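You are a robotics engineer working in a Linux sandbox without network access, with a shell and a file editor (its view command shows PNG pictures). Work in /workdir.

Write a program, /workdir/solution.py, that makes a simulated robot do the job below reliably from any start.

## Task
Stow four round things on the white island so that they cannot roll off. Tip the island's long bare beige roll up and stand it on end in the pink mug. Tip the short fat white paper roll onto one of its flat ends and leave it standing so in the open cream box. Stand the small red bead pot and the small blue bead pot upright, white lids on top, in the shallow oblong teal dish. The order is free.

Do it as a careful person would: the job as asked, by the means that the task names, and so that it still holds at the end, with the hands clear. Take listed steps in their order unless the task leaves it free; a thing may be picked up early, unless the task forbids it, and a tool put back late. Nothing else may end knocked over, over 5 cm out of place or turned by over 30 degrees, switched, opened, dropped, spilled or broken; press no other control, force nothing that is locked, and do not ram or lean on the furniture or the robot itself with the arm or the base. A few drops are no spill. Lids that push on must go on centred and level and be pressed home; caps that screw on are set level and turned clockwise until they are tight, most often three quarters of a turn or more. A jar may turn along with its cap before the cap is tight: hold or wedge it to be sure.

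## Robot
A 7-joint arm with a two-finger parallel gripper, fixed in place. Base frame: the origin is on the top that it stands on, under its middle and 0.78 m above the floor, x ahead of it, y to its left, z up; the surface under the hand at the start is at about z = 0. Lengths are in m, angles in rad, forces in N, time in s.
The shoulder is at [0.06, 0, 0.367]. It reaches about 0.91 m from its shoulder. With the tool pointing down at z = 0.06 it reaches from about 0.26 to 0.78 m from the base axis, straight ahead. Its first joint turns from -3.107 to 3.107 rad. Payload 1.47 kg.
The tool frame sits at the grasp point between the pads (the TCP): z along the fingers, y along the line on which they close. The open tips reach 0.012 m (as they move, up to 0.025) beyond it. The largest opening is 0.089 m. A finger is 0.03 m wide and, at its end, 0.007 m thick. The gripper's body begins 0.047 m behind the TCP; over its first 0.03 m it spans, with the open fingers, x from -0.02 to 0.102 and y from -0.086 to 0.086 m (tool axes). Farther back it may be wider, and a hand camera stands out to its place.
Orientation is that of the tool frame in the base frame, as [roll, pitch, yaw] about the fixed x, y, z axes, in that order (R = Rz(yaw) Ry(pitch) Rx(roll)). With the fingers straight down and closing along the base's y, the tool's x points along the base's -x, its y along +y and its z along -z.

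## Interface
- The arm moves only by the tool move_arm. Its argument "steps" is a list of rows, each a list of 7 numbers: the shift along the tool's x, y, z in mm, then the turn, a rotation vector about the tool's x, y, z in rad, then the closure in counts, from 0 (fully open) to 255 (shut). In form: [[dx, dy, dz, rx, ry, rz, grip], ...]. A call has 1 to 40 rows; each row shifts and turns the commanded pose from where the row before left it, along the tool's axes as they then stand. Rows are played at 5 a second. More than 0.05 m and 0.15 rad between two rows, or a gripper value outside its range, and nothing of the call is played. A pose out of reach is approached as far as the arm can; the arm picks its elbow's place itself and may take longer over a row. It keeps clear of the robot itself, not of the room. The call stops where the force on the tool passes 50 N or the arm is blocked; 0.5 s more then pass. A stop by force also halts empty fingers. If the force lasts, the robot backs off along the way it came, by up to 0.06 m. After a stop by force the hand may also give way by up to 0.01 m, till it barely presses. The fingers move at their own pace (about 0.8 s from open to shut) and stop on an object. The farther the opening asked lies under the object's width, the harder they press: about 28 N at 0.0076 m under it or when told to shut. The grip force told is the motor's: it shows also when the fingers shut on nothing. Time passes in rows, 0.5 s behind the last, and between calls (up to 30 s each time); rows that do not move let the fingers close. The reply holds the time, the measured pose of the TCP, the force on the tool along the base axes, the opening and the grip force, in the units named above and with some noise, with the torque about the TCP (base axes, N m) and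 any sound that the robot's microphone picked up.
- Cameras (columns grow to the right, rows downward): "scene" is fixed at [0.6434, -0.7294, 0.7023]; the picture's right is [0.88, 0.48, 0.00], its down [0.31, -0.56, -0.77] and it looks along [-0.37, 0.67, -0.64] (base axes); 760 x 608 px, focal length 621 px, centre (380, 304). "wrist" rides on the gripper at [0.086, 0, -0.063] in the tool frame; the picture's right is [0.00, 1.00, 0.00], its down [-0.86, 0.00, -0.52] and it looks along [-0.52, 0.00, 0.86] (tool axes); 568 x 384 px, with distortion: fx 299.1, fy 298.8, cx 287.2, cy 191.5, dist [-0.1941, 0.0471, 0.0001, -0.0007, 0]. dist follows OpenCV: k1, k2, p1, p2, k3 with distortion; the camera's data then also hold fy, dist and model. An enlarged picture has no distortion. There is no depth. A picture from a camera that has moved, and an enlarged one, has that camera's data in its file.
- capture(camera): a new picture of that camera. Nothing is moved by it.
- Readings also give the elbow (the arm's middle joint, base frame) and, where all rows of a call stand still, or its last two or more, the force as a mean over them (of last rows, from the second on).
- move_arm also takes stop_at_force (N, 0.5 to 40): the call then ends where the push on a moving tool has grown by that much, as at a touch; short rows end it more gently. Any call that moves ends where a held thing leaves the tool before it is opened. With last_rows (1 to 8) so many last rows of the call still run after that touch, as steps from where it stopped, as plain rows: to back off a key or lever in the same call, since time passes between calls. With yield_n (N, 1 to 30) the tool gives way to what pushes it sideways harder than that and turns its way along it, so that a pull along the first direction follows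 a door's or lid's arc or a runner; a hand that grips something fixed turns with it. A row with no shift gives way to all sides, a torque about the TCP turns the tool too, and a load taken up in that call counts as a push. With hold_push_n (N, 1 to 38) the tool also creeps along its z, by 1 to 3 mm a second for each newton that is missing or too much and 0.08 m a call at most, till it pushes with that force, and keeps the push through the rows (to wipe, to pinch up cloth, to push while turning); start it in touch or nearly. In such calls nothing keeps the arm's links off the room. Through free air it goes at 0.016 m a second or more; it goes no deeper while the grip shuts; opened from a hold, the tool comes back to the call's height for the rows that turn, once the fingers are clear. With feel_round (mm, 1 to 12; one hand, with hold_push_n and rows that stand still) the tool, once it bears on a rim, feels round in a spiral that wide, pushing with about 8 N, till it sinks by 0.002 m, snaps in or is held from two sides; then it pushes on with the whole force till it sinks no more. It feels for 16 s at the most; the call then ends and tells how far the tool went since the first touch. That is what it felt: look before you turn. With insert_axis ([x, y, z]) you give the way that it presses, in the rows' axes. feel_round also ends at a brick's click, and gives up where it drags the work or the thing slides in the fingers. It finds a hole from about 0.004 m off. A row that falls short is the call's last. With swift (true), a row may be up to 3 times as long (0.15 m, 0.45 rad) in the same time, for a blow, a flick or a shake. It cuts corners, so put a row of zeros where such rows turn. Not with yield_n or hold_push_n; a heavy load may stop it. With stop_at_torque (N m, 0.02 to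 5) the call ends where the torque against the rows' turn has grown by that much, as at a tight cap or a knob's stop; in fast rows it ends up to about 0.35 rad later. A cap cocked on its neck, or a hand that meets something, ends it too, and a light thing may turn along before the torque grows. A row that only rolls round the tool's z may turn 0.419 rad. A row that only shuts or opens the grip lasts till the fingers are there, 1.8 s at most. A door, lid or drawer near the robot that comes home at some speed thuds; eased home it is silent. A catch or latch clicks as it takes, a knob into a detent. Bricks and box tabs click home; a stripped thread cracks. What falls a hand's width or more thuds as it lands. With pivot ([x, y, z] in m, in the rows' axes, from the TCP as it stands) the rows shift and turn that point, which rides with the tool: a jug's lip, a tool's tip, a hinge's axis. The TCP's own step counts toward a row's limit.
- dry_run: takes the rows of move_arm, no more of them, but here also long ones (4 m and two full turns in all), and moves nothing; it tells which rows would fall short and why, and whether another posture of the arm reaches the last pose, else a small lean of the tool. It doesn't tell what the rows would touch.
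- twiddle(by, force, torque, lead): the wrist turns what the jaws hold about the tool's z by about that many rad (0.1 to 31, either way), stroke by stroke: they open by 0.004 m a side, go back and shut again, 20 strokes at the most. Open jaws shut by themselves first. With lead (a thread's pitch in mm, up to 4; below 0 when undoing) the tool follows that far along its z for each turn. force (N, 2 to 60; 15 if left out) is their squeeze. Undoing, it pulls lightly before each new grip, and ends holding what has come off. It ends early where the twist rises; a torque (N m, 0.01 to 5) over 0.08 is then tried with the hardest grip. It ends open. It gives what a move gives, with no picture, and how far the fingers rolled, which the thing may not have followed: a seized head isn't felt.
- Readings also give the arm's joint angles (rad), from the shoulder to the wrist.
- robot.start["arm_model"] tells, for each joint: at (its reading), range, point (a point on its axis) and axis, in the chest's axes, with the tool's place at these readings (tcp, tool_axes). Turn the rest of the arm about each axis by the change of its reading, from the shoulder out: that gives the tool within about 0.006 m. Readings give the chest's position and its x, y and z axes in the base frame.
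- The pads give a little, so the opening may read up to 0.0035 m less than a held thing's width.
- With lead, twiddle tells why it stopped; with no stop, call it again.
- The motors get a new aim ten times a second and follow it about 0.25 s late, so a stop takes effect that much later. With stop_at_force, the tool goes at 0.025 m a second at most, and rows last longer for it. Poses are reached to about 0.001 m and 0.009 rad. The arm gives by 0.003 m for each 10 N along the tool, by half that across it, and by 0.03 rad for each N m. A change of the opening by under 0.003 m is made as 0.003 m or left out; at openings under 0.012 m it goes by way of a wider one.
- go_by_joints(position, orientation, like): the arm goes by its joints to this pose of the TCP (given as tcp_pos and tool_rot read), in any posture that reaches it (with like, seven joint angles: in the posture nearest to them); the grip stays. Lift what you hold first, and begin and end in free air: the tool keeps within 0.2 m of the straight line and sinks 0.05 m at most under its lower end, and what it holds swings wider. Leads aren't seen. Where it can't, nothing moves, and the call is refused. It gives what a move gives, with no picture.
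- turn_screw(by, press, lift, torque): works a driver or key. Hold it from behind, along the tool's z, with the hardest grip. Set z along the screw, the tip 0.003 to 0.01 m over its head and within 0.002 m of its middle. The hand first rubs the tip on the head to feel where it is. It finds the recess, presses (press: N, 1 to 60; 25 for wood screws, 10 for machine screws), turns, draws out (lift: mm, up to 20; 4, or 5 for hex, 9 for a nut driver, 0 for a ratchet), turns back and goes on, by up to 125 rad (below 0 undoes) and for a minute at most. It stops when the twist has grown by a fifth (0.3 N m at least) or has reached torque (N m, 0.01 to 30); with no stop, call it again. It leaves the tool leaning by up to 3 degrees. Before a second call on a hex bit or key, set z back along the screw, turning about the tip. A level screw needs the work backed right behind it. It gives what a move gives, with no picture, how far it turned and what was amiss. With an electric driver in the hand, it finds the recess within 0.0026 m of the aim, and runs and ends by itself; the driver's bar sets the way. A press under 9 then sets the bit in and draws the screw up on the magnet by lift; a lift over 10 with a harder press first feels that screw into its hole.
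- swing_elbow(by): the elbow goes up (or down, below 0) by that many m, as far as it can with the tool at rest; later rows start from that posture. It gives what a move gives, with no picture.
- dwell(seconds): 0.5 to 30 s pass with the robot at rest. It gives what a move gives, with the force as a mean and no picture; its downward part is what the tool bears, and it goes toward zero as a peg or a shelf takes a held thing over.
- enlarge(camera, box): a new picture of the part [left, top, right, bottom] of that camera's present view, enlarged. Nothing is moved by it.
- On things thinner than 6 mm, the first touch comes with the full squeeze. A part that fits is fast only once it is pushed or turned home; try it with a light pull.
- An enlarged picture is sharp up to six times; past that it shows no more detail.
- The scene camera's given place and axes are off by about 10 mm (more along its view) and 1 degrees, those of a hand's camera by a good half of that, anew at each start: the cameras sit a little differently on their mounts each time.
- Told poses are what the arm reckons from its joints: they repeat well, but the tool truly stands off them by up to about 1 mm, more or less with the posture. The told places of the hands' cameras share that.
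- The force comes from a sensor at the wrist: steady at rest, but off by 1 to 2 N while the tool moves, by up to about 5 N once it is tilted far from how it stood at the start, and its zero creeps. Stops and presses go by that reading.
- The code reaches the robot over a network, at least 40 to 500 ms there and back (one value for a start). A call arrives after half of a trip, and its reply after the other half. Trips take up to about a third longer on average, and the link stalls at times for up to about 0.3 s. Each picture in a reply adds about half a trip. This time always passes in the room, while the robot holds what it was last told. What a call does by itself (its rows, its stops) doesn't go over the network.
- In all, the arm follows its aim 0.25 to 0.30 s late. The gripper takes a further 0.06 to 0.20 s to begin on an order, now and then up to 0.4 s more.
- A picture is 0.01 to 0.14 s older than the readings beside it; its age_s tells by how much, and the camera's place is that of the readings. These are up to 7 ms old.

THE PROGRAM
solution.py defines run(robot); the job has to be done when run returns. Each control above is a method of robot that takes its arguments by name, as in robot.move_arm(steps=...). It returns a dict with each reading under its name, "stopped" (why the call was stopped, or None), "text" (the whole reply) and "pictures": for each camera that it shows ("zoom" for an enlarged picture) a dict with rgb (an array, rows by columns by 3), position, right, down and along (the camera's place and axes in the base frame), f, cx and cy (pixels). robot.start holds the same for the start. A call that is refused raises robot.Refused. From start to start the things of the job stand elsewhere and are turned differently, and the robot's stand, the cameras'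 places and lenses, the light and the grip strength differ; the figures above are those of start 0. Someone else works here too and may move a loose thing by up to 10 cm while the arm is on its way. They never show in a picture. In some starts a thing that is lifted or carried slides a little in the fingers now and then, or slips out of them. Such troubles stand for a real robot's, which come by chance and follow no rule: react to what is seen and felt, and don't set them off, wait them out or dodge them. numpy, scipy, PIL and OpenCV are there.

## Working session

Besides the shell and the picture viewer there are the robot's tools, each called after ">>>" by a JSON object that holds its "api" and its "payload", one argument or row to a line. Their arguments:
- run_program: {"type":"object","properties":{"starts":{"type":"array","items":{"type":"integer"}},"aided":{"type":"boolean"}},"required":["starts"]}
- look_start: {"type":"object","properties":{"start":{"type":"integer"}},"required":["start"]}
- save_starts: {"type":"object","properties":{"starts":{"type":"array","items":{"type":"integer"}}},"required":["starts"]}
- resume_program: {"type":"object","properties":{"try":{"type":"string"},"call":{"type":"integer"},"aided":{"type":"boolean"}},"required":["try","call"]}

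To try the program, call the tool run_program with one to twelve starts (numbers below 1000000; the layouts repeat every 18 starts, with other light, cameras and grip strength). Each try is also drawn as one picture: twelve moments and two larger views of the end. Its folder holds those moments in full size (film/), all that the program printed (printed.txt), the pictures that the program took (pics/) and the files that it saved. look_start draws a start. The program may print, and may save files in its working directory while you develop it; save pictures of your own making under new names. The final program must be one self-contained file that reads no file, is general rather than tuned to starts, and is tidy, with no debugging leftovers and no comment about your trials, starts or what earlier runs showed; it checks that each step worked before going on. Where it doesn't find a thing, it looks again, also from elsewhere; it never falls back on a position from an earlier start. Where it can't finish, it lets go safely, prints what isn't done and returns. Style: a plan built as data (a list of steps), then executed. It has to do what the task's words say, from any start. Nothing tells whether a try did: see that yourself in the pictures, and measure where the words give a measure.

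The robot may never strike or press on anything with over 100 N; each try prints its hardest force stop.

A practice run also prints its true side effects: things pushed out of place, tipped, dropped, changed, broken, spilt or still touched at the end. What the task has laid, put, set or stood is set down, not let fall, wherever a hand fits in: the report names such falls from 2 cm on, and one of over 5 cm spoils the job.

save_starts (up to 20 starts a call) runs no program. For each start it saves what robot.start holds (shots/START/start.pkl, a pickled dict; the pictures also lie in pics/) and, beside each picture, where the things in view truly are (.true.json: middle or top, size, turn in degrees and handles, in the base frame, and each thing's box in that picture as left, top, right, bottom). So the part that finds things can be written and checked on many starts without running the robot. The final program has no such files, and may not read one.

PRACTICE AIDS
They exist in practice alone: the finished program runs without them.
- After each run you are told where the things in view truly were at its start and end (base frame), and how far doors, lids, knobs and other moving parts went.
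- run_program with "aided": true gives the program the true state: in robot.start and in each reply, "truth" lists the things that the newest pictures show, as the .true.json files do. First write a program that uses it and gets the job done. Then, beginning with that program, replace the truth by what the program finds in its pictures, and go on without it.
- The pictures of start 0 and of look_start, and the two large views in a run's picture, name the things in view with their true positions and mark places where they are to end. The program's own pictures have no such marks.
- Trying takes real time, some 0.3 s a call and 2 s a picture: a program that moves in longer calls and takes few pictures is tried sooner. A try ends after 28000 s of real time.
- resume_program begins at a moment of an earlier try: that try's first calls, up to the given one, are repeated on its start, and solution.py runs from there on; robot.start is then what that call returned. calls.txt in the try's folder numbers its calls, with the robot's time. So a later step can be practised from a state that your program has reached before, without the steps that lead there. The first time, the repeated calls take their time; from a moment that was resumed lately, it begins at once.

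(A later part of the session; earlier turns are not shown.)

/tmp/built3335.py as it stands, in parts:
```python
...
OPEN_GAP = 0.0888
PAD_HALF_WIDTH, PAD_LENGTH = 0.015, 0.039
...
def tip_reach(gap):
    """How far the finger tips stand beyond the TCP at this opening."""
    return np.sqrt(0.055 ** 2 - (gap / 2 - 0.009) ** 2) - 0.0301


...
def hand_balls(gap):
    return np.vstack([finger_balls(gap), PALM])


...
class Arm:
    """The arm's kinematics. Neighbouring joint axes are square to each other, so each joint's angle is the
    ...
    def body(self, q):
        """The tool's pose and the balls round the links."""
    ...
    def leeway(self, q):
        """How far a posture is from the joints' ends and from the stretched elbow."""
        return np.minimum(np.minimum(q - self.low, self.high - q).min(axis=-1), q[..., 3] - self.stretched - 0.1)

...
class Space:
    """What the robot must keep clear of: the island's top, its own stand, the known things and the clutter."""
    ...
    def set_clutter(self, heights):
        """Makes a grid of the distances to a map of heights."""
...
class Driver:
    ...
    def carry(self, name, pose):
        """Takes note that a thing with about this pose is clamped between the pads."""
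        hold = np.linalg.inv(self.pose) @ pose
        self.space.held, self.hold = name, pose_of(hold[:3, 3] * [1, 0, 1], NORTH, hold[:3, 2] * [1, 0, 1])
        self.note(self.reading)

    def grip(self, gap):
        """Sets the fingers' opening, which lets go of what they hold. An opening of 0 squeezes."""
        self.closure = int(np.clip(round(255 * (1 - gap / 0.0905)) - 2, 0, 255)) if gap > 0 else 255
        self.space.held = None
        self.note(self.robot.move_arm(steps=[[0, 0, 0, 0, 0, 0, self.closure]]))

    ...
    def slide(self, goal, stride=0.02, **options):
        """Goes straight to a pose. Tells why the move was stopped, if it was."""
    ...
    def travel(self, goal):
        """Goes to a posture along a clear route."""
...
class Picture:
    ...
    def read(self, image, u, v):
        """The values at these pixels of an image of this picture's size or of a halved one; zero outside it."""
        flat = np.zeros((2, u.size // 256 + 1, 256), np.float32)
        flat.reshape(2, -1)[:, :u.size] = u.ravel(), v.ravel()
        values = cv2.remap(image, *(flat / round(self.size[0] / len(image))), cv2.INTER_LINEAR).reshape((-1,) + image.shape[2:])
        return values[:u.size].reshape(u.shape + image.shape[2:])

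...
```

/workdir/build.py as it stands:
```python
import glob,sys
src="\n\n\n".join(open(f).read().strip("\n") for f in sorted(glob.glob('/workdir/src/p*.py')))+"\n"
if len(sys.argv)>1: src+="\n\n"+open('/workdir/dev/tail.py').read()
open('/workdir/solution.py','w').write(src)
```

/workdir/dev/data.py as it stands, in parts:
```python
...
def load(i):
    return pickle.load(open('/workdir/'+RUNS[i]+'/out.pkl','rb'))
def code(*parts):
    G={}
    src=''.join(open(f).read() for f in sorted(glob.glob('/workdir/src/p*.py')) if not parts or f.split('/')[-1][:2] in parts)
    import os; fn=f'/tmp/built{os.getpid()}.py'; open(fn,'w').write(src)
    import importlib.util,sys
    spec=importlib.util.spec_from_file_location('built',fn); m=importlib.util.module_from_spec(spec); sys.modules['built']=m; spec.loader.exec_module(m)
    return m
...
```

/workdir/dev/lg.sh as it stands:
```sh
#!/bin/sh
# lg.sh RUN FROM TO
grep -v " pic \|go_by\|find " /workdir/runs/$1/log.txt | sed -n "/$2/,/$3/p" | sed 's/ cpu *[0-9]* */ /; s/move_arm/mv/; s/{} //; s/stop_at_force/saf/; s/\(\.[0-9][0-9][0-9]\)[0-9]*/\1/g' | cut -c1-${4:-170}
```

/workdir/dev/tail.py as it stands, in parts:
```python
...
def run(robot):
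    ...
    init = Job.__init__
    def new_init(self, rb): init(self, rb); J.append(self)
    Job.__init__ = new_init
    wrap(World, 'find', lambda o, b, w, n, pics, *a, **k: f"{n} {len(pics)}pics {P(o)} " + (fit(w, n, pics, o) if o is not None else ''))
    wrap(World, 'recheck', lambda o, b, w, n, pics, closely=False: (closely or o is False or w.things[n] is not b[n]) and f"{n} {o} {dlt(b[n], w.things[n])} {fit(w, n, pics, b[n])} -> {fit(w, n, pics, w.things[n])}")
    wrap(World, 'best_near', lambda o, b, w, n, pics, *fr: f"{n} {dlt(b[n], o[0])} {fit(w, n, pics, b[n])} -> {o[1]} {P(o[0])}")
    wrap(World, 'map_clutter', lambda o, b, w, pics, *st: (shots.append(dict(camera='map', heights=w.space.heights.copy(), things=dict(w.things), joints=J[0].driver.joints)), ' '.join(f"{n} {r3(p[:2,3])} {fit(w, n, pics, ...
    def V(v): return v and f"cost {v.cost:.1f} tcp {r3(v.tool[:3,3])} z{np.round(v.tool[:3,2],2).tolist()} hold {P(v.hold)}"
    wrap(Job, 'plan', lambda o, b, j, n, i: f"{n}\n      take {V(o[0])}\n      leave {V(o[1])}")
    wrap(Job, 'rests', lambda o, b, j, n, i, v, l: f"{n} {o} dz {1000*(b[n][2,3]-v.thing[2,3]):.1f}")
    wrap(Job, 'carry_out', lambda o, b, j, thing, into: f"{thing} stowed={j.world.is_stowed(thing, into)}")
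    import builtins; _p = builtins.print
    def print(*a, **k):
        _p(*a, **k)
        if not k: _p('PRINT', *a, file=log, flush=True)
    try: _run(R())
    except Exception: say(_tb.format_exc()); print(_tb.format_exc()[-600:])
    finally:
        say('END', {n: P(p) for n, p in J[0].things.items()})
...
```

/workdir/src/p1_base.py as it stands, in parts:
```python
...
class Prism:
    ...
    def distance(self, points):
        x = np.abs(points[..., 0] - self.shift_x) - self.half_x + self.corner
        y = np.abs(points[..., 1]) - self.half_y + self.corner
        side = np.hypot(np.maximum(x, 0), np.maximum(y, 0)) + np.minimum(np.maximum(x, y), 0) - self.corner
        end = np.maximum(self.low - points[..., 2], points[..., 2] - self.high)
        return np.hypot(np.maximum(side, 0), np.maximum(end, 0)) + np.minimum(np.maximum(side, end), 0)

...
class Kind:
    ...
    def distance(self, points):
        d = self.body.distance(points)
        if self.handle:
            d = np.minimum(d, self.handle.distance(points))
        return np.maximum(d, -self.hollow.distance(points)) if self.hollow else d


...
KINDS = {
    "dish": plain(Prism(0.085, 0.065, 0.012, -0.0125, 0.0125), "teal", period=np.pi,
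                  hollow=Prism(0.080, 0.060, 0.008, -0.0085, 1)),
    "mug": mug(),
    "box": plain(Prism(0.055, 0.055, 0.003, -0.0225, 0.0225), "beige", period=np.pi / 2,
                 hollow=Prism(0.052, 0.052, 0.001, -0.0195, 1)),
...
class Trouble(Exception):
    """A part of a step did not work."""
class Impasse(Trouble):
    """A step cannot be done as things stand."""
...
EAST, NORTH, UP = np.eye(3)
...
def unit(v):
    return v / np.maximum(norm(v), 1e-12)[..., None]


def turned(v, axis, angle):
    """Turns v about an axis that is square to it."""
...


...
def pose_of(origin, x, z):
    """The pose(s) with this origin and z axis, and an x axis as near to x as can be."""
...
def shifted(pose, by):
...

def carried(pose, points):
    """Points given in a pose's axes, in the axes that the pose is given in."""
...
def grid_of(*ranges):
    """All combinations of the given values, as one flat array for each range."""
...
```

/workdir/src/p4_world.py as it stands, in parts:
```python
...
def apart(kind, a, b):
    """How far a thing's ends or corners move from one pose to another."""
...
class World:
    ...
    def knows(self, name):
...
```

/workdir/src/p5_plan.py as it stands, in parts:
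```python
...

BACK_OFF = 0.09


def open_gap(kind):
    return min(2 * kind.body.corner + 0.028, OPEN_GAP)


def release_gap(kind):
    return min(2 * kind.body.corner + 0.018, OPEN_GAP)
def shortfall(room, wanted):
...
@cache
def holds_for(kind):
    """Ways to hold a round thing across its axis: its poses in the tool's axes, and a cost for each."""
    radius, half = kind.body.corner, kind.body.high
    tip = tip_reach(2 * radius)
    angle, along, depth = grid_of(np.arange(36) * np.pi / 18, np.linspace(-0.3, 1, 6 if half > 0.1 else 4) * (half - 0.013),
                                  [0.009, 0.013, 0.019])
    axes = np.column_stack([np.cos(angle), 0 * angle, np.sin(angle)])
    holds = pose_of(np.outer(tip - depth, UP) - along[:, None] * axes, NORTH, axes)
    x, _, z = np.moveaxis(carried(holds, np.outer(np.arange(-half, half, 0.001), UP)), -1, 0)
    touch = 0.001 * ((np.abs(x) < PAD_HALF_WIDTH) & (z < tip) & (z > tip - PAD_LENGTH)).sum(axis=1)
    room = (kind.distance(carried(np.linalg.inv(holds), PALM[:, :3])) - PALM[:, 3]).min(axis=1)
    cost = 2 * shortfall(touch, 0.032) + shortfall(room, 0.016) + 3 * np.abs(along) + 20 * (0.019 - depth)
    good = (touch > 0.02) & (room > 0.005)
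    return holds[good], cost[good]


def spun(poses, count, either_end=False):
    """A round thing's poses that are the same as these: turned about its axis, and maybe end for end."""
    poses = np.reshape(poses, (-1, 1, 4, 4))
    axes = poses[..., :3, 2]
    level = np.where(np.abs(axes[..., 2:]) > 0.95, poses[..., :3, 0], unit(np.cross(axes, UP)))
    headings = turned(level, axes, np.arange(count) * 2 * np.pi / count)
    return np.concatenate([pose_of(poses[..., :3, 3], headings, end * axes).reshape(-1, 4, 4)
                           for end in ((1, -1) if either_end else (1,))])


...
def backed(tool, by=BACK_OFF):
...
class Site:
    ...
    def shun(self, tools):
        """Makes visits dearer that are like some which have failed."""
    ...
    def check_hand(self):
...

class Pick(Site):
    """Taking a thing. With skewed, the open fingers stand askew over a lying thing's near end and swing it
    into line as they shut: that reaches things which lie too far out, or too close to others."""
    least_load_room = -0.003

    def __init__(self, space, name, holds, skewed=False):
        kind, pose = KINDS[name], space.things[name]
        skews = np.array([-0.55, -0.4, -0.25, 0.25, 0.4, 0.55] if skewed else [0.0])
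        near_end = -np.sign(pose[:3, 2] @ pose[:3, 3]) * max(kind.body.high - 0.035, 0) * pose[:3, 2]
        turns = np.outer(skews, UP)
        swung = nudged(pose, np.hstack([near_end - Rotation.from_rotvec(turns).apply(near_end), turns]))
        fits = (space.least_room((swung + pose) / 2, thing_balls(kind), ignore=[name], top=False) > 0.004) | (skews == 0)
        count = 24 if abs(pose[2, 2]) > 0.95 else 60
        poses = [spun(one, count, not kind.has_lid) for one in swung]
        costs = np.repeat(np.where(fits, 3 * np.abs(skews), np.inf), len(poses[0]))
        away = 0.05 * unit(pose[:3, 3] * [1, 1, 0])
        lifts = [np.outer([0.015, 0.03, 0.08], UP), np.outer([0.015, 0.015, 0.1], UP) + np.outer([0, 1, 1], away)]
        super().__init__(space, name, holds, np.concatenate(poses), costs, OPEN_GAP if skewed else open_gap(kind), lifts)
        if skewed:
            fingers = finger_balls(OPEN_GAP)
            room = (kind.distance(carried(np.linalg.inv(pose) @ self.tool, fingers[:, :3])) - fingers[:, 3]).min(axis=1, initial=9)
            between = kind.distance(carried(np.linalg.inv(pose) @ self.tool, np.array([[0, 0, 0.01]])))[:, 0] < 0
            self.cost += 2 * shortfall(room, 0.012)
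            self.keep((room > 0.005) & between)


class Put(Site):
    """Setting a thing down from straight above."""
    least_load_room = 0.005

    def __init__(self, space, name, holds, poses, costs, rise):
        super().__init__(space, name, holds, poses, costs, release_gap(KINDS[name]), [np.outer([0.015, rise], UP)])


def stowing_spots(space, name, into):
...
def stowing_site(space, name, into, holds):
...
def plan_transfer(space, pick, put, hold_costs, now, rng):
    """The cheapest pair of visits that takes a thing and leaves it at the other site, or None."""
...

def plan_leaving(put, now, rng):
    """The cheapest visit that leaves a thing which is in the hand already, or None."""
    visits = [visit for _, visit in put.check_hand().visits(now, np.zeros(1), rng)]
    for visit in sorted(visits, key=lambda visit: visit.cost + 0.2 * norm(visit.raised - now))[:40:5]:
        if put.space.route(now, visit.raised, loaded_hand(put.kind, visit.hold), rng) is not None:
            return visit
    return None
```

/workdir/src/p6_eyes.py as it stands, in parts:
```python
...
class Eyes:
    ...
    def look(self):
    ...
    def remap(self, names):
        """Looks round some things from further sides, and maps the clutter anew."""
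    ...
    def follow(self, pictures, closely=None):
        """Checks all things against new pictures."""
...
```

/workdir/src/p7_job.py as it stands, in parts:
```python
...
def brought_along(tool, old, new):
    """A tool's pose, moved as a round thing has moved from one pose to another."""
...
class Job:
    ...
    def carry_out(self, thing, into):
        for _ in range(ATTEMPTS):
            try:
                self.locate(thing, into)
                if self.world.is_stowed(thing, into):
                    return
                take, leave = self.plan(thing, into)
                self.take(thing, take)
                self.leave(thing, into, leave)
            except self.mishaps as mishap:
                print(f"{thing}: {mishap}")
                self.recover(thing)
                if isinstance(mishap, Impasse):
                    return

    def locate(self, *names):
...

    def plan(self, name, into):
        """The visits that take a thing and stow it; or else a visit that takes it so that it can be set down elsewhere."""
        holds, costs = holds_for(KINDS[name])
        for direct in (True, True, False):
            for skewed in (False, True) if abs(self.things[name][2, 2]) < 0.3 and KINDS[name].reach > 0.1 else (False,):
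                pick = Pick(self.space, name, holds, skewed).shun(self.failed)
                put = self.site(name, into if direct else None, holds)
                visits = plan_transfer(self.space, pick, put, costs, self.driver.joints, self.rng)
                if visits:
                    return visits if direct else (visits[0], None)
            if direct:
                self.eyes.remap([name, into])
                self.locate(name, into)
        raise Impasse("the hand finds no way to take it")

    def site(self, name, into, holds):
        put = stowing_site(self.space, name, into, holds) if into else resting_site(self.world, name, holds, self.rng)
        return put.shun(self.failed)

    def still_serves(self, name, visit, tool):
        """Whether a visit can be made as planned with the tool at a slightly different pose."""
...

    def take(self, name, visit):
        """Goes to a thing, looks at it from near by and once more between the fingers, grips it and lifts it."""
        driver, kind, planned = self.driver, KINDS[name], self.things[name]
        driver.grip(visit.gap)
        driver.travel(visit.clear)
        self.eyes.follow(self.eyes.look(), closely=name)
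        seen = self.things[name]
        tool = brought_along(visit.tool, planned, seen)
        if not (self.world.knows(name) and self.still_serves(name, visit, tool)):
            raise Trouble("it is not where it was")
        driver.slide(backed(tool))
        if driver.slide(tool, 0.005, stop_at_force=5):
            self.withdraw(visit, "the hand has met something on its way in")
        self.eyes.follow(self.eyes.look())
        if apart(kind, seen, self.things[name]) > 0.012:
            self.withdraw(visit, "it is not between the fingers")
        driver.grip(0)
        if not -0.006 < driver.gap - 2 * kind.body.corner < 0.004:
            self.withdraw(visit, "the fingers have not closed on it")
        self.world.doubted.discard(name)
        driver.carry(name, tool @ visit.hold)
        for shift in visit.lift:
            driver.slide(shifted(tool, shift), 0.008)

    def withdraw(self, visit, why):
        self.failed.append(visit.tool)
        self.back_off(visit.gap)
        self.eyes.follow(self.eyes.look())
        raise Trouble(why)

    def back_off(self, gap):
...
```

```bash
cd /workdir && python3 - <<'EOF'
p='src/p5_plan.py'; s=open(p).read()
old=s[s.index('@cache\ndef holds_for'):s.index('def spun(')]
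new='''@cache
def holds_for(kind, skews=(0,)):
    """Ways to hold a round thing across its axis, square to the pads or askew between them: its poses in the
    tool's axes, and a cost for each."""
    radius, half = kind.body.corner, kind.body.high
    tip, stations = tip_reach(2 * radius), np.linspace(-0.3, 1, 6 if half > 0.1 else 4) * (half - 0.013)
    angle, along, depth, skew = grid_of(np.arange(36) * np.pi / 18, stations, [0.009, 0.013, 0.019], skews)
    axes = np.column_stack([np.cos(angle), np.tan(skew), np.sin(angle)]) * np.cos(skew)[:, None]
    holds = pose_of(np.outer(tip - depth, UP) - along[:, None] * axes, NORTH, axes)
    x, _, z = np.moveaxis(carried(holds, np.outer(np.arange(-half, half, 0.001), UP)), -1, 0)
    touch = 0.001 * ((np.abs(x) < PAD_HALF_WIDTH) & (z < tip) & (z > tip - PAD_LENGTH)).sum(axis=1)
    hand = hand_balls(OPEN_GAP)
    room = (kind.distance(carried(np.linalg.inv(holds), hand[:, :3])) - hand[:, 3]).min(axis=1)
    wanted = min(OPEN_GAP / 2 - radius, 0.016)
    cost = 2 * shortfall(touch, 0.032) + shortfall(room, wanted) + 3 * np.abs(along) + 20 * (0.019 - depth)
    good = (touch > 0.02) & (room > 0.005)
    return holds[good], (cost + 2 * np.abs(skew))[good]


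'''
s=s.replace(old,new)
old=s[s.index('class Pick(Site):'):s.index('class Put(Site):')]
new='''class Pick(Site):
    """Taking a thing up: straight, or first out from under something."""
    least_load_room = -0.003

    def __init__(self, space, name, holds):
        kind, pose = KINDS[name], space.things[name]
        poses = spun(pose, 24 if abs(pose[2, 2]) > 0.95 else 60, not kind.has_lid)
        super().__init__(space, name, holds, poses, 0, self.opening(kind), self.ways_on(pose))

    @staticmethod
    def opening(kind):
        return min(2 * kind.body.corner + 0.028, OPEN_GAP)

    @staticmethod
    def ways_on(pose):
        out = np.outer([0, 0.05, 0.05], unit(pose[:3, 3] * [1, 1, 0]))
        return [np.outer([0.015, 0.03, 0.08], UP), np.outer([0.015, 0.015, 0.1], UP) + out]


class Drag(Pick):
    """Drawing a thing along the top towards the robot. A grip askew will do for that, and reaches farther."""

    @staticmethod
    def opening(kind):
        return OPEN_GAP

    @staticmethod
    def ways_on(pose):
        home = -unit(pose[:3, 3] * [1, 1, 0])
        return [np.outer([0, length], turned(home, UP, angle)) + 0.005 * UP
                for length in (0.11, 0.06) for angle in (0, -0.5, 0.5)]


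'''
s=s.replace(old,new)
s=s.replace('''def open_gap(kind):
    return min(2 * kind.body.corner + 0.028, OPEN_GAP)


''','')
s=s.replace('''BACK_OFF = 0.09
''','''BACK_OFF = 0.09
SKEWS = (-0.7, -0.5, -0.25, 0, 0.25, 0.5, 0.7)
''')
s=s.replace('''def plan_leaving(''','''def plan_drag(space, name, now, rng):
    """The cheapest visit that draws a thing nearer, or None."""
    holds, costs = holds_for(KINDS[name], SKEWS)
    visits = Drag(space, name, holds).check_hand().visits(now, costs, rng)
    return min(visits, key=lambda item: costs[item[0]] + item[1].cost)[1] if visits else None


def plan_leaving(''')
open(p,'w').write(s)

p='src/p7_job.py'; s=open(p).read()
s=s.replace('''                take, leave = self.plan(thing, into)
                self.take(thing, take)
                self.leave(thing, into, leave)
''','''                for move, details in self.plan(thing, into):
                    move(thing, **details)
''')
old=s[s.index('    def plan(self, name, into):'):s.index('    def site(')]
new='''    def plan(self, name, into):
        """The moves that stow a thing; or else those that bring it to where it can be taken better."""
        holds, costs = holds_for(KINDS[name])
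        for target in (into, into, None):
            pick, put = Pick(self.space, name, holds).shun(self.failed), self.site(name, target, holds)
            visits = plan_transfer(self.space, pick, put, costs, self.driver.joints, self.rng)
            if visits:
                return [(self.take, {"visit": visits[0]}), (self.leave, {"into": into, "visit": target and visits[1]})]
            if target:
                self.eyes.remap([name, into])
                self.locate(name, into)
        visit = plan_drag(self.space, name, self.driver.joints, self.rng)
        if visit is None:
            raise Impasse("the hand finds no way to take it")
        return [(self.drag, {"visit": visit})]

'''
s=s.replace(old,new)
old=s[s.index('    def take(self, name, visit):'):s.index('    def withdraw(')]
new='''    def seize(self, name, visit, leeway):
        """Goes to a thing, looks at it from near by and once more between the fingers, and grips it.
        The fingers may stay wider than the thing by the leeway. Gives the tool's pose."""
        driver, kind, planned = self.driver, KINDS[name], self.things[name]
        driver.grip(visit.gap)
        driver.travel(visit.clear)
        self.eyes.follow(self.eyes.look(), closely=name)
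        seen = self.things[name]
        tool = brought_along(visit.tool, planned, seen)
        if not (self.world.knows(name) and self.still_serves(name, visit, tool)):
            raise Trouble("it is not where it was")
        driver.slide(backed(tool))
        if driver.slide(tool, 0.005, stop_at_force=5):
            self.withdraw(visit, "the hand has met something on its way in")
        self.eyes.follow(self.eyes.look())
        if apart(kind, seen, self.things[name]) > 0.012:
            self.withdraw(visit, "it is not between the fingers")
        driver.grip(0)
        if not -0.006 < driver.gap - 2 * kind.body.corner < leeway:
            self.withdraw(visit, "the fingers have not closed on it")
        self.world.doubted.discard(name)
        return tool

    def take(self, name, visit):
        tool = self.seize(name, visit, 0.004)
        self.driver.carry(name, tool @ visit.hold)
        for shift in visit.lift:
            self.driver.slide(shifted(tool, shift), 0.008)

    def drag(self, name, visit):
        tool = self.seize(name, visit, 0.03)
        self.driver.slide(shifted(tool, visit.lift[-1]), 0.005, stop_at_force=8)
        self.driver.slide(shifted(self.driver.pose, -visit.lift[0]), 0.002, stop_at_force=4)
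        self.things[name] = shifted(self.things[name], (self.driver.pose - tool)[:3, 3] * [1, 1, 0])
        self.back_off(visit.gap)
        self.eyes.follow(self.eyes.look(), closely=name)

'''
s=s.replace(old,new)
open(p,'w').write(s)
p='dev/tail.py'; s=open(p).read()
s=s.replace('''f"{n}\\n      take {V(o[0])}\\n      leave {V(o[1])}")''','''n + ''.join(f"\\n      {a.__name__} {V(d['visit'])}" for a, d in o))''')
open(p,'w').write(s)
EOF
cd dev; cat > pl1.py <<'EOF'
import sys,time; sys.path.insert(0,'/workdir/dev')
from data import *
m=code('p1','p2','p3','p4','p5')
def space(i):
    s=pickle.load(open(f'/workdir/shots/{i}/start.pkl','rb')); sp=m.Space(m.Arm(s))
    sp.things.update(pickle.load(open(f'/workdir/dev/cache/cal{i}.pkl','rb'))[0]); sp.set_clutter(pickle.load(open(f'/workdir/dev/cache/map{i}.pkl','rb')))
    return sp,np.array(s['joint angles'])
def tilt(v): return int(np.degrees(np.arccos(-v.tool[2,2]))*np.sign(v.tool[2,0]))
if __name__=='__main__':
  for i in map(int,sys.argv[1:]):
    sp,q=space(i); rng=np.random.default_rng(0); line=f'{i:2d}'
    for st in m.PLAN:
        n=st['thing']; t=time.time(); holds,hc=m.holds_for(m.KINDS[n])
        pick=m.Pick(sp,n,holds); put=m.stowing_site(sp,n,st['into'],holds); a=(len(pick.cost),len(put.cost))
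        r=m.plan_transfer(sp,pick,put,hc,q,rng)
        if r is None:
            v=m.plan_drag(sp,n,q,rng); line+=' DRAG'
            if v:
                line+=f'{v.cost:.1f} {v.lift[-1].round(2)} skew {np.arcsin(v.hold[1,2]):.2f} {v.tool[:3,3].round(3)}'; sp.things[n]=m.shifted(sp.things[n],v.lift[-1]*[1,1,0])
                r=m.plan_transfer(sp,m.Pick(sp,n,holds),m.stowing_site(sp,n,st['into'],holds),hc,q,rng)
        if r is None: line+=f'|{n[:4]} FAIL {a} {len(pick.cost)} {len(put.cost)}'; continue
        take,leave=r; c=take.cost+leave.cost; sp.things[n]=leave.thing; q=leave.clear
        line+=f'|{n[:4]} {c:.1f}({take.cost:.1f},{leave.cost:.1f}) {tilt(take)},{tilt(leave)} {time.time()-t:.0f}s'
    import resource; print(line,resource.getrusage(0).ru_maxrss//1024,flush=True)
EOF
python3 pl1.py 3 11 8 9
```

```text
 3|red  0.7(0.2,0.4) -10,-10 3s|blue 0.3(0.1,0.1) -10,-10 3s|pape 0.8(0.1,0.6) -30,60 2s DRAG1.4 [-0.11 -0.01  0.  ] skew 0.50 [0.837 0.159 0.032]|long 0.7(0.4,0.4) -11,-90 2s 273
11|red  0.6(0.3,0.3) -20,-20 3s|blue 0.4(0.2,0.2) -40,-40 2s|pape 2.1(0.6,1.4) -26,70 1s DRAG1.2 [-0.09  0.07  0.  ] skew 0.50 [ 0.719 -0.426  0.034]|long 1.1(0.7,0.4) 20,-70 2s 276
 8|red  0.5(0.3,0.2) 9,9 3s|blue 0.2(0.1,0.1) 29,29 3s|pape 0.6(0.2,0.5) 60,-30 2s|long 0.7(0.4,0.3) -19,70 2s 278
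 9|red  0.4(0.3,0.2) -10,-10 3s|blue 0.2(0.1,0.1) -30,-30 3s|pape 1.0(0.4,0.6) 41,-50 1s|long 2.2(1.7,0.5) -18,-90 1s 280
```

```bash
cd /workdir && python3 build.py dev
```

```text
(no output)
```

>>> {"api": "run_program", "payload": {
  "starts": [21,29,8,13,14,15],
  "aided": true
}}

```text
start 21: the program ran to its end; ended at 306 s after 182 calls; force stops 0; side effects: none; picture: runs/014_start21/film.png
truly, at the start (base frame, m): bracelet roll middle [0.908, 0.052, 0.021], turned 121.0 degrees; mug middle [0.642, -0.053, 0.048], turned 134.0 degrees; till roll middle [0.656, 0.104, 0.033], turned -56.0 degrees; small gift box middle [0.476, 0.181, 0.023], turned -122.0 degrees; sealed bead pot middle [0.694, 0.224, 0.032], turned 81.0 degrees; sorting dish middle [0.457, 0.478, 0.013], turned 169.0 degrees; sealed bead pot middle [0.596, 0.336, 0.032], turned 108.0 degrees; hat stretcher block middle [0.57, -0.296, 0.182], slid to 0.0 (shut -0.022, open 0.0); hat stretcher crank middle [0.377, -0.245, 0.032], turned to 0.0 degrees (shut 0.0, open 360.0); earring holder middle [0.348, -0.11, 0.02], turned -100.0 degrees; sunglasses middle [0.36, 0.052, 0.024], turned -78.0 degrees; snap press lever middle [0.288, -0.49, 0.32], turned to -0.0 degrees (shut 0.0, open 48.0); small gift box lid middle [0.2, -0.04, 0.039], turned -96.0 degrees; small gift box middle [0.2, -0.04, 0.023], turned -96.0 degrees
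truly, at the end (base frame, m): bracelet roll middle [0.655, -0.066, 0.142], turned -162.0 degrees; mug middle [0.642, -0.053, 0.048], turned 134.0 degrees; till roll middle [0.484, 0.171, 0.044], turned 128.0 degrees; small gift box middle [0.476, 0.181, 0.023], turned -122.0 degrees; sealed bead pot middle [0.49, 0.472, 0.037], turned 122.0 degrees; sorting dish middle [0.457, 0.478, 0.013], turned 169.0 degrees; sealed bead pot middle [0.412, 0.487, 0.037], turned 140.0 degrees; hat stretcher block middle [0.57, -0.296, 0.182], slid to 0.0 (shut -0.022, open 0.0); earring holder middle [0.348, -0.11, 0.02], turned -100.0 degrees; hat stretcher crank middle [0.377, -0.245, 0.032], turned to 0.0 degrees (shut 0.0, open 360.0); snap press lever middle [0.288, -0.49, 0.32], turned to -0.0 degrees (shut 0.0, open 48.0); sunglasses middle [0.36, 0.052, 0.024], turned -78.0 degrees; small gift box lid middle [0.2, -0.04, 0.039], turned -96.0 degrees
truly, parts that move: hat stretcher block slides from -22 (shut) to 0 (open) mm: 0 at the start, 0 to 0 on the way, 0 at the end; hat stretcher crank turns from 0 (shut) to 360 (open) degrees: 0 at the start, 0 to 0 on the way, 0 at the end; snap press lever turns from 0 (shut) to 48 (open) degrees: -0 at the start, -0 to -0 on the way, -0 at the end; snap press ram slides from 0 (shut) to 40 (open) mm: -0 at the start, -0 to -0 on the way, -0 at the end
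end 305 s, cpu 84 pics 80 MB 444

start 29: the program ran to its end; ended at 320 s after 188 calls; force stops 0; side effects: none; picture: runs/014_start29/film.png
truly, at the start (base frame, m): bracelet roll middle [0.707, -0.555, 0.021], turned -97.0 degrees; mug middle [0.478, -0.357, 0.048], turned 156.0 degrees; till roll middle [0.595, -0.283, 0.033], turned 167.0 degrees; small gift box middle [0.496, -0.17, 0.023], turned -35.0 degrees; sealed bead pot middle [0.664, -0.193, 0.032], turned 15.0 degrees; sorting dish middle [0.624, -0.046, 0.013], turned 61.0 degrees; sealed bead pot middle [0.866, -0.014, 0.032], turned -113.0 degrees; bangle middle [0.413, 0.003, 0.013], turned 169.0 degrees; bangle middle [0.478, 0.061, 0.013], turned -153.0 degrees; bangle tray middle [0.445, 0.092, 0.013], turned -135.0 degrees; bangle middle [0.533, 0.12, 0.013], turned 173.0 degrees; bangle middle [0.353, 0.062, 0.013], turned 110.0 degrees; bangle middle [0.412, 0.123, 0.013], turned 117.0 degrees; bangle middle [0.474, 0.184, 0.013], turned 162.0 degrees; sunglasses middle [0.327, -0.182, 0.024], turned -123.0 degrees
truly, at the end (base frame, m): bracelet roll middle [0.495, -0.364, 0.142], turned -9.0 degrees; mug middle [0.478, -0.357, 0.048], turned 156.0 degrees; till roll middle [0.495, -0.171, 0.044], turned -59.0 degrees; small gift box middle [0.496, -0.17, 0.023], turned -35.0 degrees; sealed bead pot middle [0.639, -0.012, 0.037], turned 33.0 degrees; sorting dish middle [0.624, -0.046, 0.013], turned 61.0 degrees; sealed bead pot middle [0.606, -0.083, 0.037], turned -85.0 degrees
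truly, parts that move: hat stretcher block slides from -22 (shut) to 0 (open) mm: 0 at the start, 0 to 0 on the way, 0 at the end; hat stretcher crank turns from 0 (shut) to 360 (open) degrees: 0 at the start, 0 to 0 on the way, 0 at the end; snap press lever turns from 0 (shut) to 48 (open) degrees: -0 at the start, -0 to -0 on the way, -0 at the end; snap press ram slides from 0 (shut) to 40 (open) mm: -0 at the start, -0 to -0 on the way, -0 at the end
blue pot: it is not where it was
blue pot: it is not where it was
end 320 s, cpu 92 pics 82 MB 439

start 8: the program ran to its end; ended at 419 s after 225 calls; force stops 0; side effects: none; picture: runs/014_start8/film.png
truly, at the start (base frame, m): bracelet roll middle [0.043, -0.239, 0.021], turned -146.0 degrees; mug middle [0.019, 0.332, 0.048], turned -95.0 degrees; till roll middle [0.31, 0.105, 0.033], turned 175.0 degrees; small gift box middle [0.198, 0.25, 0.023], turned 12.0 degrees; sealed bead pot middle [0.305, 0.19, 0.032], turned -41.0 degrees; sorting dish middle [0.439, 0.303, 0.013], turned -180.0 degrees; sealed bead pot middle [0.497, 0.062, 0.032], turned 107.0 degrees; sunglasses middle [0.105, 0.399, 0.024], turned -178.0 degrees; bangle middle [0.294, 0.46, 0.013], turned 124.0 degrees; bangle middle [0.382, 0.455, 0.013], turned 162.0 degrees; bangle middle [0.294, 0.543, 0.013], turned 65.0 degrees; bangle tray middle [0.38, 0.5, 0.013], turned 180.0 degrees; bangle middle [0.378, 0.546, 0.013], turned 72.0 degrees; bangle middle [0.462, 0.458, 0.013], turned 128.0 degrees; small gift box lid middle [0.01, 0.55, 0.039], turned 174.0 degrees; small gift box middle [0.01, 0.55, 0.023], turned 174.0 degrees
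truly, at the end (base frame, m): bracelet roll middle [0.02, 0.351, 0.142], turned 137.0 degrees; mug middle [0.019, 0.332, 0.048], turned -95.0 degrees; till roll middle [0.196, 0.248, 0.044], turned 54.0 degrees; small gift box middle [0.198, 0.25, 0.023], turned 12.0 degrees; sealed bead pot middle [0.396, 0.302, 0.037], turned 4.0 degrees; sorting dish middle [0.439, 0.303, 0.013], turned -180.0 degrees; sealed bead pot middle [0.472, 0.302, 0.037], turned 156.0 degrees; bangle middle [0.382, 0.455, 0.013], turned 162.0 degrees; bangle middle [0.462, 0.458, 0.013], turned 128.0 degrees
truly, parts that move: hat stretcher block slides from -22 (shut) to 0 (open) mm: 0 at the start, 0 to 0 on the way, 0 at the end; hat stretcher crank turns from 0 (shut) to 360 (open) degrees: 0 at the start, 0 to 0 on the way, 0 at the end; tagging gun trigger slides from 0 (shut) to 10 (open) mm: -0 at the start, -0 to -0 on the way, -0 at the end
long roll: the hand finds no way to set it down
end 419 s, cpu 83 pics 90 MB 418

start 13: the program ran to its end; ended at 266 s after 150 calls; force stops 0; side effects: none; picture: runs/014_start13/film.png
truly, at the start (base frame, m): bracelet roll middle [0.316, 0.296, 0.021], turned 156.0 degrees; mug middle [0.646, 0.0, 0.048], turned 146.0 degrees; till roll middle [0.267, 0.117, 0.033], turned -112.0 degrees; small gift box middle [0.409, -0.061, 0.023], turned 95.0 degrees; sealed bead pot middle [0.308, -0.161, 0.032], turned 58.0 degrees; sorting dish middle [0.266, -0.358, 0.013], turned -110.0 degrees; sealed bead pot middle [0.095, -0.336, 0.032], turned 155.0 degrees; hat stretcher block middle [0.725, 0.188, 0.182], slid to 0.0 (shut -0.022, open 0.0); sunglasses middle [0.628, -0.207, 0.024], turned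 57.0 degrees; earring holder middle [0.751, -0.101, 0.02], turned 35.0 degrees
truly, at the end (base frame, m): bracelet roll middle [0.659, -0.012, 0.142], turned -16.0 degrees; mug middle [0.646, 0.0, 0.048], turned 146.0 degrees; till roll middle [0.408, -0.061, 0.044], turned 17.0 degrees; small gift box middle [0.409, -0.061, 0.023], turned 95.0 degrees; sealed bead pot middle [0.273, -0.324, 0.037], turned 13.0 degrees; sorting dish middle [0.266, -0.358, 0.013], turned -110.0 degrees; sealed bead pot middle [0.249, -0.392, 0.037], turned 160.0 degrees; bangle middle [0.422, -0.509, 0.013], turned -7.0 degrees
truly, parts that move: hat stretcher block slides from -22 (shut) to 0 (open) mm: 0 at the start, 0 to 0 on the way, 0 at the end; hat stretcher crank turns from 0 (shut) to 360 (open) degrees: 0 at the start, 0 to 0 on the way, 0 at the end; snap press lever turns from 0 (shut) to 48 (open) degrees: -0 at the start, -0 to -0 on the way, -0 at the end; snap press ram slides from 0 (shut) to 40 (open) mm: -0 at the start, -0 to -0 on the way, -0 at the end
end 266 s, cpu 70 pics 62 MB 389

start 14: the program ran to its end; ended at 317 s after 153 calls; force stops 0; side effects: none; picture: runs/014_start14/film.png
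truly, at the start (base frame, m): bracelet roll middle [0.5, -0.641, 0.021], turned -87.0 degrees; mug middle [0.361, -0.425, 0.048], turned -67.0 degrees; till roll middle [0.547, -0.359, 0.033], turned 81.0 degrees; small gift box middle [0.448, -0.282, 0.023], turned 138.0 degrees; sealed bead pot middle [0.597, -0.14, 0.032], turned 156.0 degrees; sorting dish middle [0.708, -0.012, 0.013], turned -178.0 degrees; sealed bead pot middle [0.715, -0.2, 0.032], turned -132.0 degrees; bangle middle [0.377, -0.033, 0.013], turned 169.0 degrees; bangle middle [0.318, 0.026, 0.013], turned 110.0 degrees; bangle middle [0.443, 0.026, 0.013], turned -153.0 degrees; bangle middle [0.376, 0.088, 0.013], turned 117.0 degrees; bangle tray middle [0.41, 0.057, 0.013], turned -135.0 degrees; sunglasses middle [0.291, -0.218, 0.024], turned -123.0 degrees; bangle middle [0.497, 0.085, 0.013], turned 173.0 degrees; bangle middle [0.438, 0.149, 0.013], turned 162.0 degrees; small gift box lid middle [0.113, -0.17, 0.039], turned -141.0 degrees
truly, at the end (base frame, m): bracelet roll middle [0.359, -0.409, 0.142], turned -113.0 degrees; mug middle [0.361, -0.425, 0.048], turned -67.0 degrees; till roll middle [0.447, -0.285, 0.044], turned -58.0 degrees; small gift box middle [0.448, -0.282, 0.023], turned 138.0 degrees; sealed bead pot middle [0.667, -0.016, 0.037], turned 149.0 degrees; sorting dish middle [0.708, -0.012, 0.013], turned -178.0 degrees; sealed bead pot middle [0.746, -0.013, 0.037], turned -127.0 degrees; bangle middle [0.376, 0.088, 0.013], turned 117.0 degrees; bangle middle [0.443, 0.026, 0.013], turned -153.0 degrees; bangle middle [0.438, 0.149, 0.013], turned 162.0 degrees; bangle tray middle [0.41, 0.057, 0.013], turned -135.0 degrees; bangle middle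 [0.497, 0.085, 0.013], turned 173.0 degrees; bangle middle [0.318, 0.026, 0.013], turned 110.0 degrees; bangle middle [0.377, -0.033, 0.013], turned 169.0 degrees
truly, parts that move: hat stretcher block slides from -22 (shut) to 0 (open) mm: 0 at the start, 0 to 0 on the way, 0 at the end; hat stretcher crank turns from 0 (shut) to 360 (open) degrees: 0 at the start, 0 to 0 on the way, 0 at the end
red pot: the hand has met something on its way in
end 316 s, cpu 74 pics 66 MB 383

start 15: the program ran to its end; ended at 266 s after 173 calls; force stops 0; side effects: none; picture: runs/014_start15/film.png
truly, at the start (base frame, m): bracelet roll middle [0.163, -0.132, 0.021], turned -157.0 degrees; mug middle [0.376, 0.125, 0.048], turned 46.0 degrees; till roll middle [0.687, -0.01, 0.033], turned 43.0 degrees; small gift box middle [0.597, 0.089, 0.023], turned 53.0 degrees; sealed bead pot middle [0.62, -0.193, 0.032], turned 47.0 degrees; sorting dish middle [0.84, -0.17, 0.013], turned 11.0 degrees; sealed bead pot middle [0.74, -0.439, 0.032], turned -18.0 degrees; hat stretcher block middle [0.236, 0.301, 0.182], slid to 0.0 (shut -0.022, open 0.0); sunglasses middle [0.631, 0.204, 0.024], turned 147.0 degrees; earring holder middle [0.525, 0.326, 0.02], turned 125.0 degrees; hat stretcher crank middle [0.409, 0.401, 0.032], turned to 0.0 degrees (shut 0.0, open 360.0)
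truly, at the end (base frame, m): bracelet roll middle [0.363, 0.117, 0.142], turned 42.0 degrees; mug middle [0.376, 0.125, 0.048], turned 46.0 degrees; till roll middle [0.598, 0.089, 0.044], turned 159.0 degrees; small gift box middle [0.597, 0.089, 0.023], turned 53.0 degrees; sealed bead pot middle [0.801, -0.18, 0.037], turned -11.0 degrees; sorting dish middle [0.84, -0.17, 0.013], turned 11.0 degrees; sealed bead pot middle [0.878, -0.164, 0.037], turned 11.0 degrees; silk neckerchief middle [0.433, -0.337, 0.0], its own corners [[0.588, -0.257, 0.001], [0.361, -0.182, 0.001], [0.284, -0.412, 0.001], [0.511, -0.486, 0.001]], 100% lying open
truly, parts that move: hat stretcher block slides from -22 (shut) to 0 (open) mm: 0 at the start, 0 to 0 on the way, 0 at the end; hat stretcher crank turns from 0 (shut) to 360 (open) degrees: 0 at the start, 0 to 0 on the way, 0 at the end; hat stretcher nut slides from -1 (shut) to 26 (open) mm: 0 at the start, 0 to 0 on the way, 0 at the end
end 266 s, cpu 65 pics 70 MB 398
```

```bash
cd /workdir && dev/lg.sh 014_start8 "plan long" "carry_out long" 190| grep -v " mv [0-9] tcp" | head -70
```

```text
 189.5 plan long roll
      take cost 0.4 tcp [0.041, -0.239, 0.035] z[0.29, 0.19, -0.94] hold [0.005, 0.0, 0.013] z[0.94, 0.0, -0.34]
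      leave cost 0.3 tcp [0.035, 0.353, 0.142] z[-0.91, -0.24, -0.34] hold [0.005, 0.0, 0.013] z[0.94, 0.0, -0.34]
 200.9 recheck long roll True d[4, 1, 0] a0.4 fit 0.73 w1.3 -> fit 0.79 w1.3
 203.2 mv 18 {'saf': 5} tcp [0.044, -0.239, 0.035] F [0.5, 0.3, 1.2] gap 0.068   
 214.4 best_near long roll d[0, 0, 0] a0.0 fit 0.23 w0.4 -> 0.234 [0.045, -0.238, 0.1] z[-0.83, -0.55, -0.0]
 224.4 best_near long roll d[0, 0, 0] a0.0 fit 0.10 w0.1 -> None [0.021, 0.35, 0.265] z[-0.0, -0.0, 1.0]
 224.4 recheck mug True d[0, 1, 0] a0.0 fit 0.79 w0.9 -> fit 0.83 w0.9
 225.9 mv 23 {'saf': 4} tcp [0.034, 0.353, 0.155] F [-2.1, 0.3, -4.8] gap 0.041   
 231.2 mv 38 {'saf': 3} tcp [0.034, 0.353, 0.119] F [-1.8, 0.9, -5.0] gap 0.041   
 239.4 mv 19 tcp [0.035, 0.352, 0.264] F [-1.5, 0.5, -5.3] gap 0.041   
 244.7 best_near long roll d[0, 0, 0] a0.0 fit 0.10 w0.1 -> None [0.021, 0.349, 0.265] z[-0.0, -0.0, 1.0]
 244.7 recheck mug True d[0, 0, 0] a0.0 fit 0.82 w0.9 -> fit 0.82 w0.9
 246.2 mv 23 {'saf': 4} tcp [0.035, 0.354, 0.155] F [-1.5, 0.7, -5.4] gap 0.041   
 251.4 mv 38 {'saf': 3} tcp [0.036, 0.354, 0.119] F [-1.4, 0.7, -5.1] gap 0.041   
 259.6 mv 19 tcp [0.035, 0.354, 0.267] F [-1.6, 0.5, -5.3] gap 0.041   
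 264.9 best_near long roll d[0, 0, 0] a0.0 fit 0.10 w0.1 -> None [0.021, 0.349, 0.265] z[0.0, -0.0, 1.0]
 264.9 recheck mug True d[0, 0, 0] a0.0 fit 0.83 w0.9 -> fit 0.83 w0.9
 266.4 mv 23 {'saf': 4} tcp [0.035, 0.354, 0.154] F [-1.6, 0.8, -4.8] gap 0.041   
 271.6 mv 37 {'saf': 3} tcp [0.035, 0.354, 0.12] F [-2.0, 0.7, -4.8] gap 0.041   
 279.6 mv 19 tcp [0.035, 0.355, 0.265] F [-1.9, 0.4, -5.1] gap 0.041   
 284.8 best_near long roll d[0, 0, 0] a0.0 fit 0.10 w0.1 -> None [0.021, 0.35, 0.264] z[0.0, -0.0, 1.0]
 284.8 recheck mug True d[0, 0, 0] a0.0 fit 0.82 w0.9 -> fit 0.82 w0.9
 286.4 mv 23 {'saf': 4} tcp [0.034, 0.354, 0.155] F [-1.9, 0.9, -5.0] gap 0.041   
 291.6 mv 38 {'saf': 3} tcp [0.034, 0.353, 0.119] F [-1.4, 0.6, -5.2] gap 0.041   
 299.8 mv 19 tcp [0.035, 0.354, 0.264] F [-2.2, 0.6, -4.7] gap 0.041   
 305.0 best_near long roll d[0, 0, 0] a0.0 fit 0.10 w0.1 -> None [0.021, 0.349, 0.265] z[0.0, -0.0, 1.0]
 305.0 recheck mug True d[0, 0, 0] a0.0 fit 0.83 w0.9 -> fit 0.83 w0.9
 306.5 mv 23 {'saf': 4} tcp [0.037, 0.355, 0.156] F [-1.3, 0.4, -4.7] gap 0.041   
 311.7 mv 39 {'saf': 3} tcp [0.034, 0.354, 0.117] F [-1.8, 0.0, -4.7] gap 0.041   
 320.1 mv 19 tcp [0.035, 0.352, 0.265] F [-1.3, 0.2, -5.3] gap 0.041   
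 325.4 best_near long roll d[0, 0, 0] a0.0 fit 0.10 w0.1 -> None [0.021, 0.349, 0.265] z[0.0, -0.0, 1.0]
 325.4 recheck mug True d[0, 0, 0] a0.0 fit 0.83 w0.9 -> fit 0.83 w0.9
 326.9 mv 23 {'saf': 4} tcp [0.035, 0.355, 0.155] F [-1.7, 0.7, -4.7] gap 0.041   
 332.1 mv 38 {'saf': 3} tcp [0.035, 0.354, 0.119] F [-1.5, 0.6, -4.9] gap 0.041   
 340.3 mv 19 tcp [0.035, 0.354, 0.264] F [-1.5, 0.6, -5.2] gap 0.041   
PRINT long roll: the hand finds no way to set it down
 344.8 best_near long roll d[0, 0, 0] a0.0 fit 0.10 w0.1 -> None [0.022, 0.351, 0.264] z[0.0, -0.0, 1.0]
 355.9 best_near long roll d[57, 16, -2] a0.5 fit 0.24 w0.4 -> 0.904 [0.397, 0.176, 0.079] z[0.96, 0.26, 0.01]
 357.8 best_near long roll d[-1, 0, 0] a0.6 fit 0.94 w0.4 -> 0.985 [0.379, 0.119, 0.081] z[0.97, 0.26, -0.01]
 359.4 mv 10 {'saf': 4} tcp [0.326, 0.105, 0.048] F [-0.6, 0.4, -1.3] gap 0.041   
 362.0 mv 37 {'saf': 3} tcp [0.325, 0.105, 0.036] F [-0.2, 0.9, -0.4] gap 0.041 stopped in row 16: FORCE  
 365.8 best_near long roll d[0, 0, 0] a0.0 fit 0.82 w0.4 -> 0.823 [0.38, 0.12, 0.02] z[0.97, 0.26, 0.0]
 365.8 rests long roll True dz -1.0
 367.7 mv 18 {'saf': 8} tcp [0.355, 0.113, 0.12] F [-0.7, 0.5, -1.1] gap 0.059   
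 371.9 best_near long roll d[-2, 2, -3] a0.7 fit 0.76 w0.9 -> 0.893 [0.378, 0.121, 0.018] z[0.97, 0.26, -0.01]
 371.9 plan long roll
      take cost 0.3 tcp [0.293, 0.098, 0.033] z[-0.18, -0.05, -0.98] hold [0.089, 0.0, -0.001] z[-0.98, 0.0, 0.17]
      leave cost 0.4 tcp [0.032, 0.361, 0.23] z[-0.7, -0.7, 0.17] hold [0.089, 0.0, -0.001] z[-0.98, 0.0, 0.17]
 376.7 recheck long roll True d[0, 0, 0] a0.0 fit 0.88 w1.0 -> fit 0.88 w1.0
 378.2 mv 19 {'saf': 5} tcp [0.293, 0.097, 0.033] F [-0.1, 0.2, 0.0] gap 0.069   
 389.5 best_near long roll d[1, 0, 2] a0.5 fit 0.90 w0.5 -> 1.033 [0.38, 0.121, 0.1] z[-0.97, -0.26, -0.0]
 397.1 best_near long roll d[2, 2, -4] a0.1 fit 0.37 w0.6 -> 0.835 [0.026, 0.355, 0.26] z[-0.01, -0.01, 1.0]
 397.1 recheck mug True d[0, 0, 0] a0.0 fit 0.86 w0.8 -> fit 0.86 w0.8
 399.4 mv 23 {'saf': 4} tcp [0.028, 0.358, 0.247] F [-0.6, -0.8, -8.0] gap 0.040   
 404.6 mv 37 {'saf': 3} tcp [0.029, 0.358, 0.235] F [-0.8, -1.2, -6.8] gap 0.040 stopped in row 16: FORCE  
 408.3 best_near long roll d[0, 0, 0] a0.0 fit 0.75 w0.3 -> 0.745 [0.021, 0.351, 0.142] z[0.0, 0.0, 1.0]
 408.3 rests long roll True dz -0.0
 410.1 mv 18 {'saf': 8} tcp [0.091, 0.421, 0.218] F [-0.9, -0.6, -7.1] gap 0.06   
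 414.3 best_near long roll d[0, 0, 0] a0.0 fit 0.60 w0.1 -> None [0.021, 0.351, 0.142] z[0.0, 0.0, 1.0]
 414.3 carry_out long roll stowed=True
```

```bash
cd /workdir && dev/lg.sh 014_start14 "plan red" "best_near" 200 | head -22;  dev/lg.sh 014_start29 "plan blue" "best_near" 200 | head -22
```

```text
  64.7 plan red pot
      take cost 0.1 tcp [0.599, -0.141, 0.056] z[-0.27, -0.21, -0.94] hold [0.006, 0.0, 0.023] z[-0.34, 0.0, -0.94]
      leave cost 0.2 tcp [0.668, -0.015, 0.06] z[-0.3, -0.17, -0.94] hold [0.006, 0.0, 0.023] z[-0.34, 0.0, -0.94]
  64.7 mv 1 tcp [0.612, -0.256, 0.436] F [0.2, 0.1, -0.2] gap 0.064   
  92.2 recheck red pot True d[-1, 0, 0] a0.0 fit 0.78 w1.9 -> fit 0.81 w1.9
  92.2 mv 1 tcp [0.623, -0.122, 0.141] F [0.0, -0.2, -0.1] gap 0.064   
  95.0 mv 19 {'saf': 5} tcp [0.609, -0.134, 0.087] F [-0.1, -0.2, 0.0] gap 0.064 stopped in row 14: FORCE  
  98.7 mv 1 tcp [0.608, -0.134, 0.087] F [0.1, -0.2, -0.1] gap 0.064   
  99.9 mv 19 {'saf': 8} tcp [0.632, -0.115, 0.172] F [0.0, -0.2, -0.2] gap 0.064   
 104.7 recheck red pot True d[-27, 48, 0] a0.0 fit 0.00 w1.9 -> fit 0.81 w1.1
PRINT red pot: the hand has met something on its way in
 104.7 plan red pot
      take cost 0.3 tcp [0.571, -0.094, 0.056] z[-0.0, -0.0, -1.0] hold [0.0, 0.0, 0.024] z[-0.0, 0.0, -1.0]
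      leave cost 0.1 tcp [0.667, -0.016, 0.06] z[-0.0, 0.0, -1.0] hold [0.0, 0.0, 0.024] z[-0.0, 0.0, -1.0]
 104.7 mv 1 tcp [0.632, -0.115, 0.172] F [0.0, -0.3, -0.1] gap 0.064   
 111.6 recheck red pot True d[0, 0, 0] a0.0 fit 0.71 w1.8 -> fit 0.75 w1.8
 111.6 mv 1 tcp [0.571, -0.094, 0.146] F [0.1, 0.1, -0.1] gap 0.064   
 114.4 mv 18 {'saf': 5} tcp [0.571, -0.094, 0.057] F [0.2, 0.0, -0.1] gap 0.064   
 119.0 mv 1 tcp [0.571, -0.094, 0.056] F [0.2, 0.0, 0.2] gap 0.035   
 122.6 mv 2 tcp [0.57, -0.093, 0.071] F [0.4, 0.2, -0.6] gap 0.035   
 124.0 mv 2 tcp [0.571, -0.095, 0.086] F [0.4, 0.1, -0.7] gap 0.035   
 125.3 mv 7 tcp [0.572, -0.094, 0.136] F [0.3, 0.2, -0.7] gap 0.035   
 105.2 plan blue pot
      take cost 0.2 tcp [0.862, -0.017, 0.054] z[0.68, 0.36, -0.64] hold [-0.015, 0.0, 0.017] z[0.77, 0.0, -0.64]
      leave cost 0.1 tcp [0.598, -0.087, 0.058] z[0.38, 0.66, -0.64] hold [-0.015, 0.0, 0.017] z[0.77, 0.0, -0.64]
 105.2 mv 1 tcp [0.607, -0.066, 0.127] F [-0.4, -0.5, 0.1] gap 0.063   
 110.7 recheck blue pot True d[-19, -42, 0] a0.0 fit 0.01 w1.2 -> fit 0.66 w1.2
PRINT blue pot: it is not where it was
 110.7 plan blue pot
      take cost 0.1 tcp [0.843, -0.058, 0.047] z[0.59, 0.26, -0.77] hold [-0.007, 0.0, 0.013] z[0.64, 0.0, -0.77]
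      leave cost 0.1 tcp [0.598, -0.086, 0.051] z[0.32, 0.56, -0.77] hold [-0.007, 0.0, 0.013] z[0.64, 0.0, -0.77]
 110.7 mv 1 tcp [0.801, -0.049, 0.112] F [-0.2, 0.3, 0.5] gap 0.063   
 116.2 recheck blue pot True d[-7, -18, 0] a0.0 fit 0.09 w1.2 -> fit 0.77 w1.3
PRINT blue pot: it is not where it was
 116.2 plan blue pot
      take cost 0.1 tcp [0.836, -0.076, 0.055] z[0.55, 0.32, -0.77] hold [-0.012, 0.0, 0.02] z[0.64, 0.0, -0.77]
      leave cost 0.1 tcp [0.598, -0.086, 0.059] z[0.32, 0.56, -0.77] hold [-0.012, 0.0, 0.02] z[0.64, 0.0, -0.77]
 116.2 mv 1 tcp [0.79, -0.081, 0.115] F [-0.6, 0.3, 0.6] gap 0.063   
 121.5 recheck blue pot True d[-1, -1, 0] a0.0 fit 0.74 w1.3 -> fit 0.77 w1.3
 121.5 mv 1 tcp [0.785, -0.106, 0.124] F [-0.6, -0.2, 0.6] gap 0.063   
 123.1 mv 19 {'saf': 5} tcp [0.836, -0.077, 0.054] F [-0.5, -0.4, 0.7] gap 0.063   
 127.6 mv 1 tcp [0.836, -0.077, 0.054] F [-0.6, 0.0, 0.9] gap 0.034   
 130.3 mv 2 tcp [0.836, -0.077, 0.069] F [-0.1, 0.3, -0.3] gap 0.034   
 131.4 mv 3 tcp [0.836, -0.077, 0.085] F [-0.9, 0.1, -0.4] gap 0.034   
```

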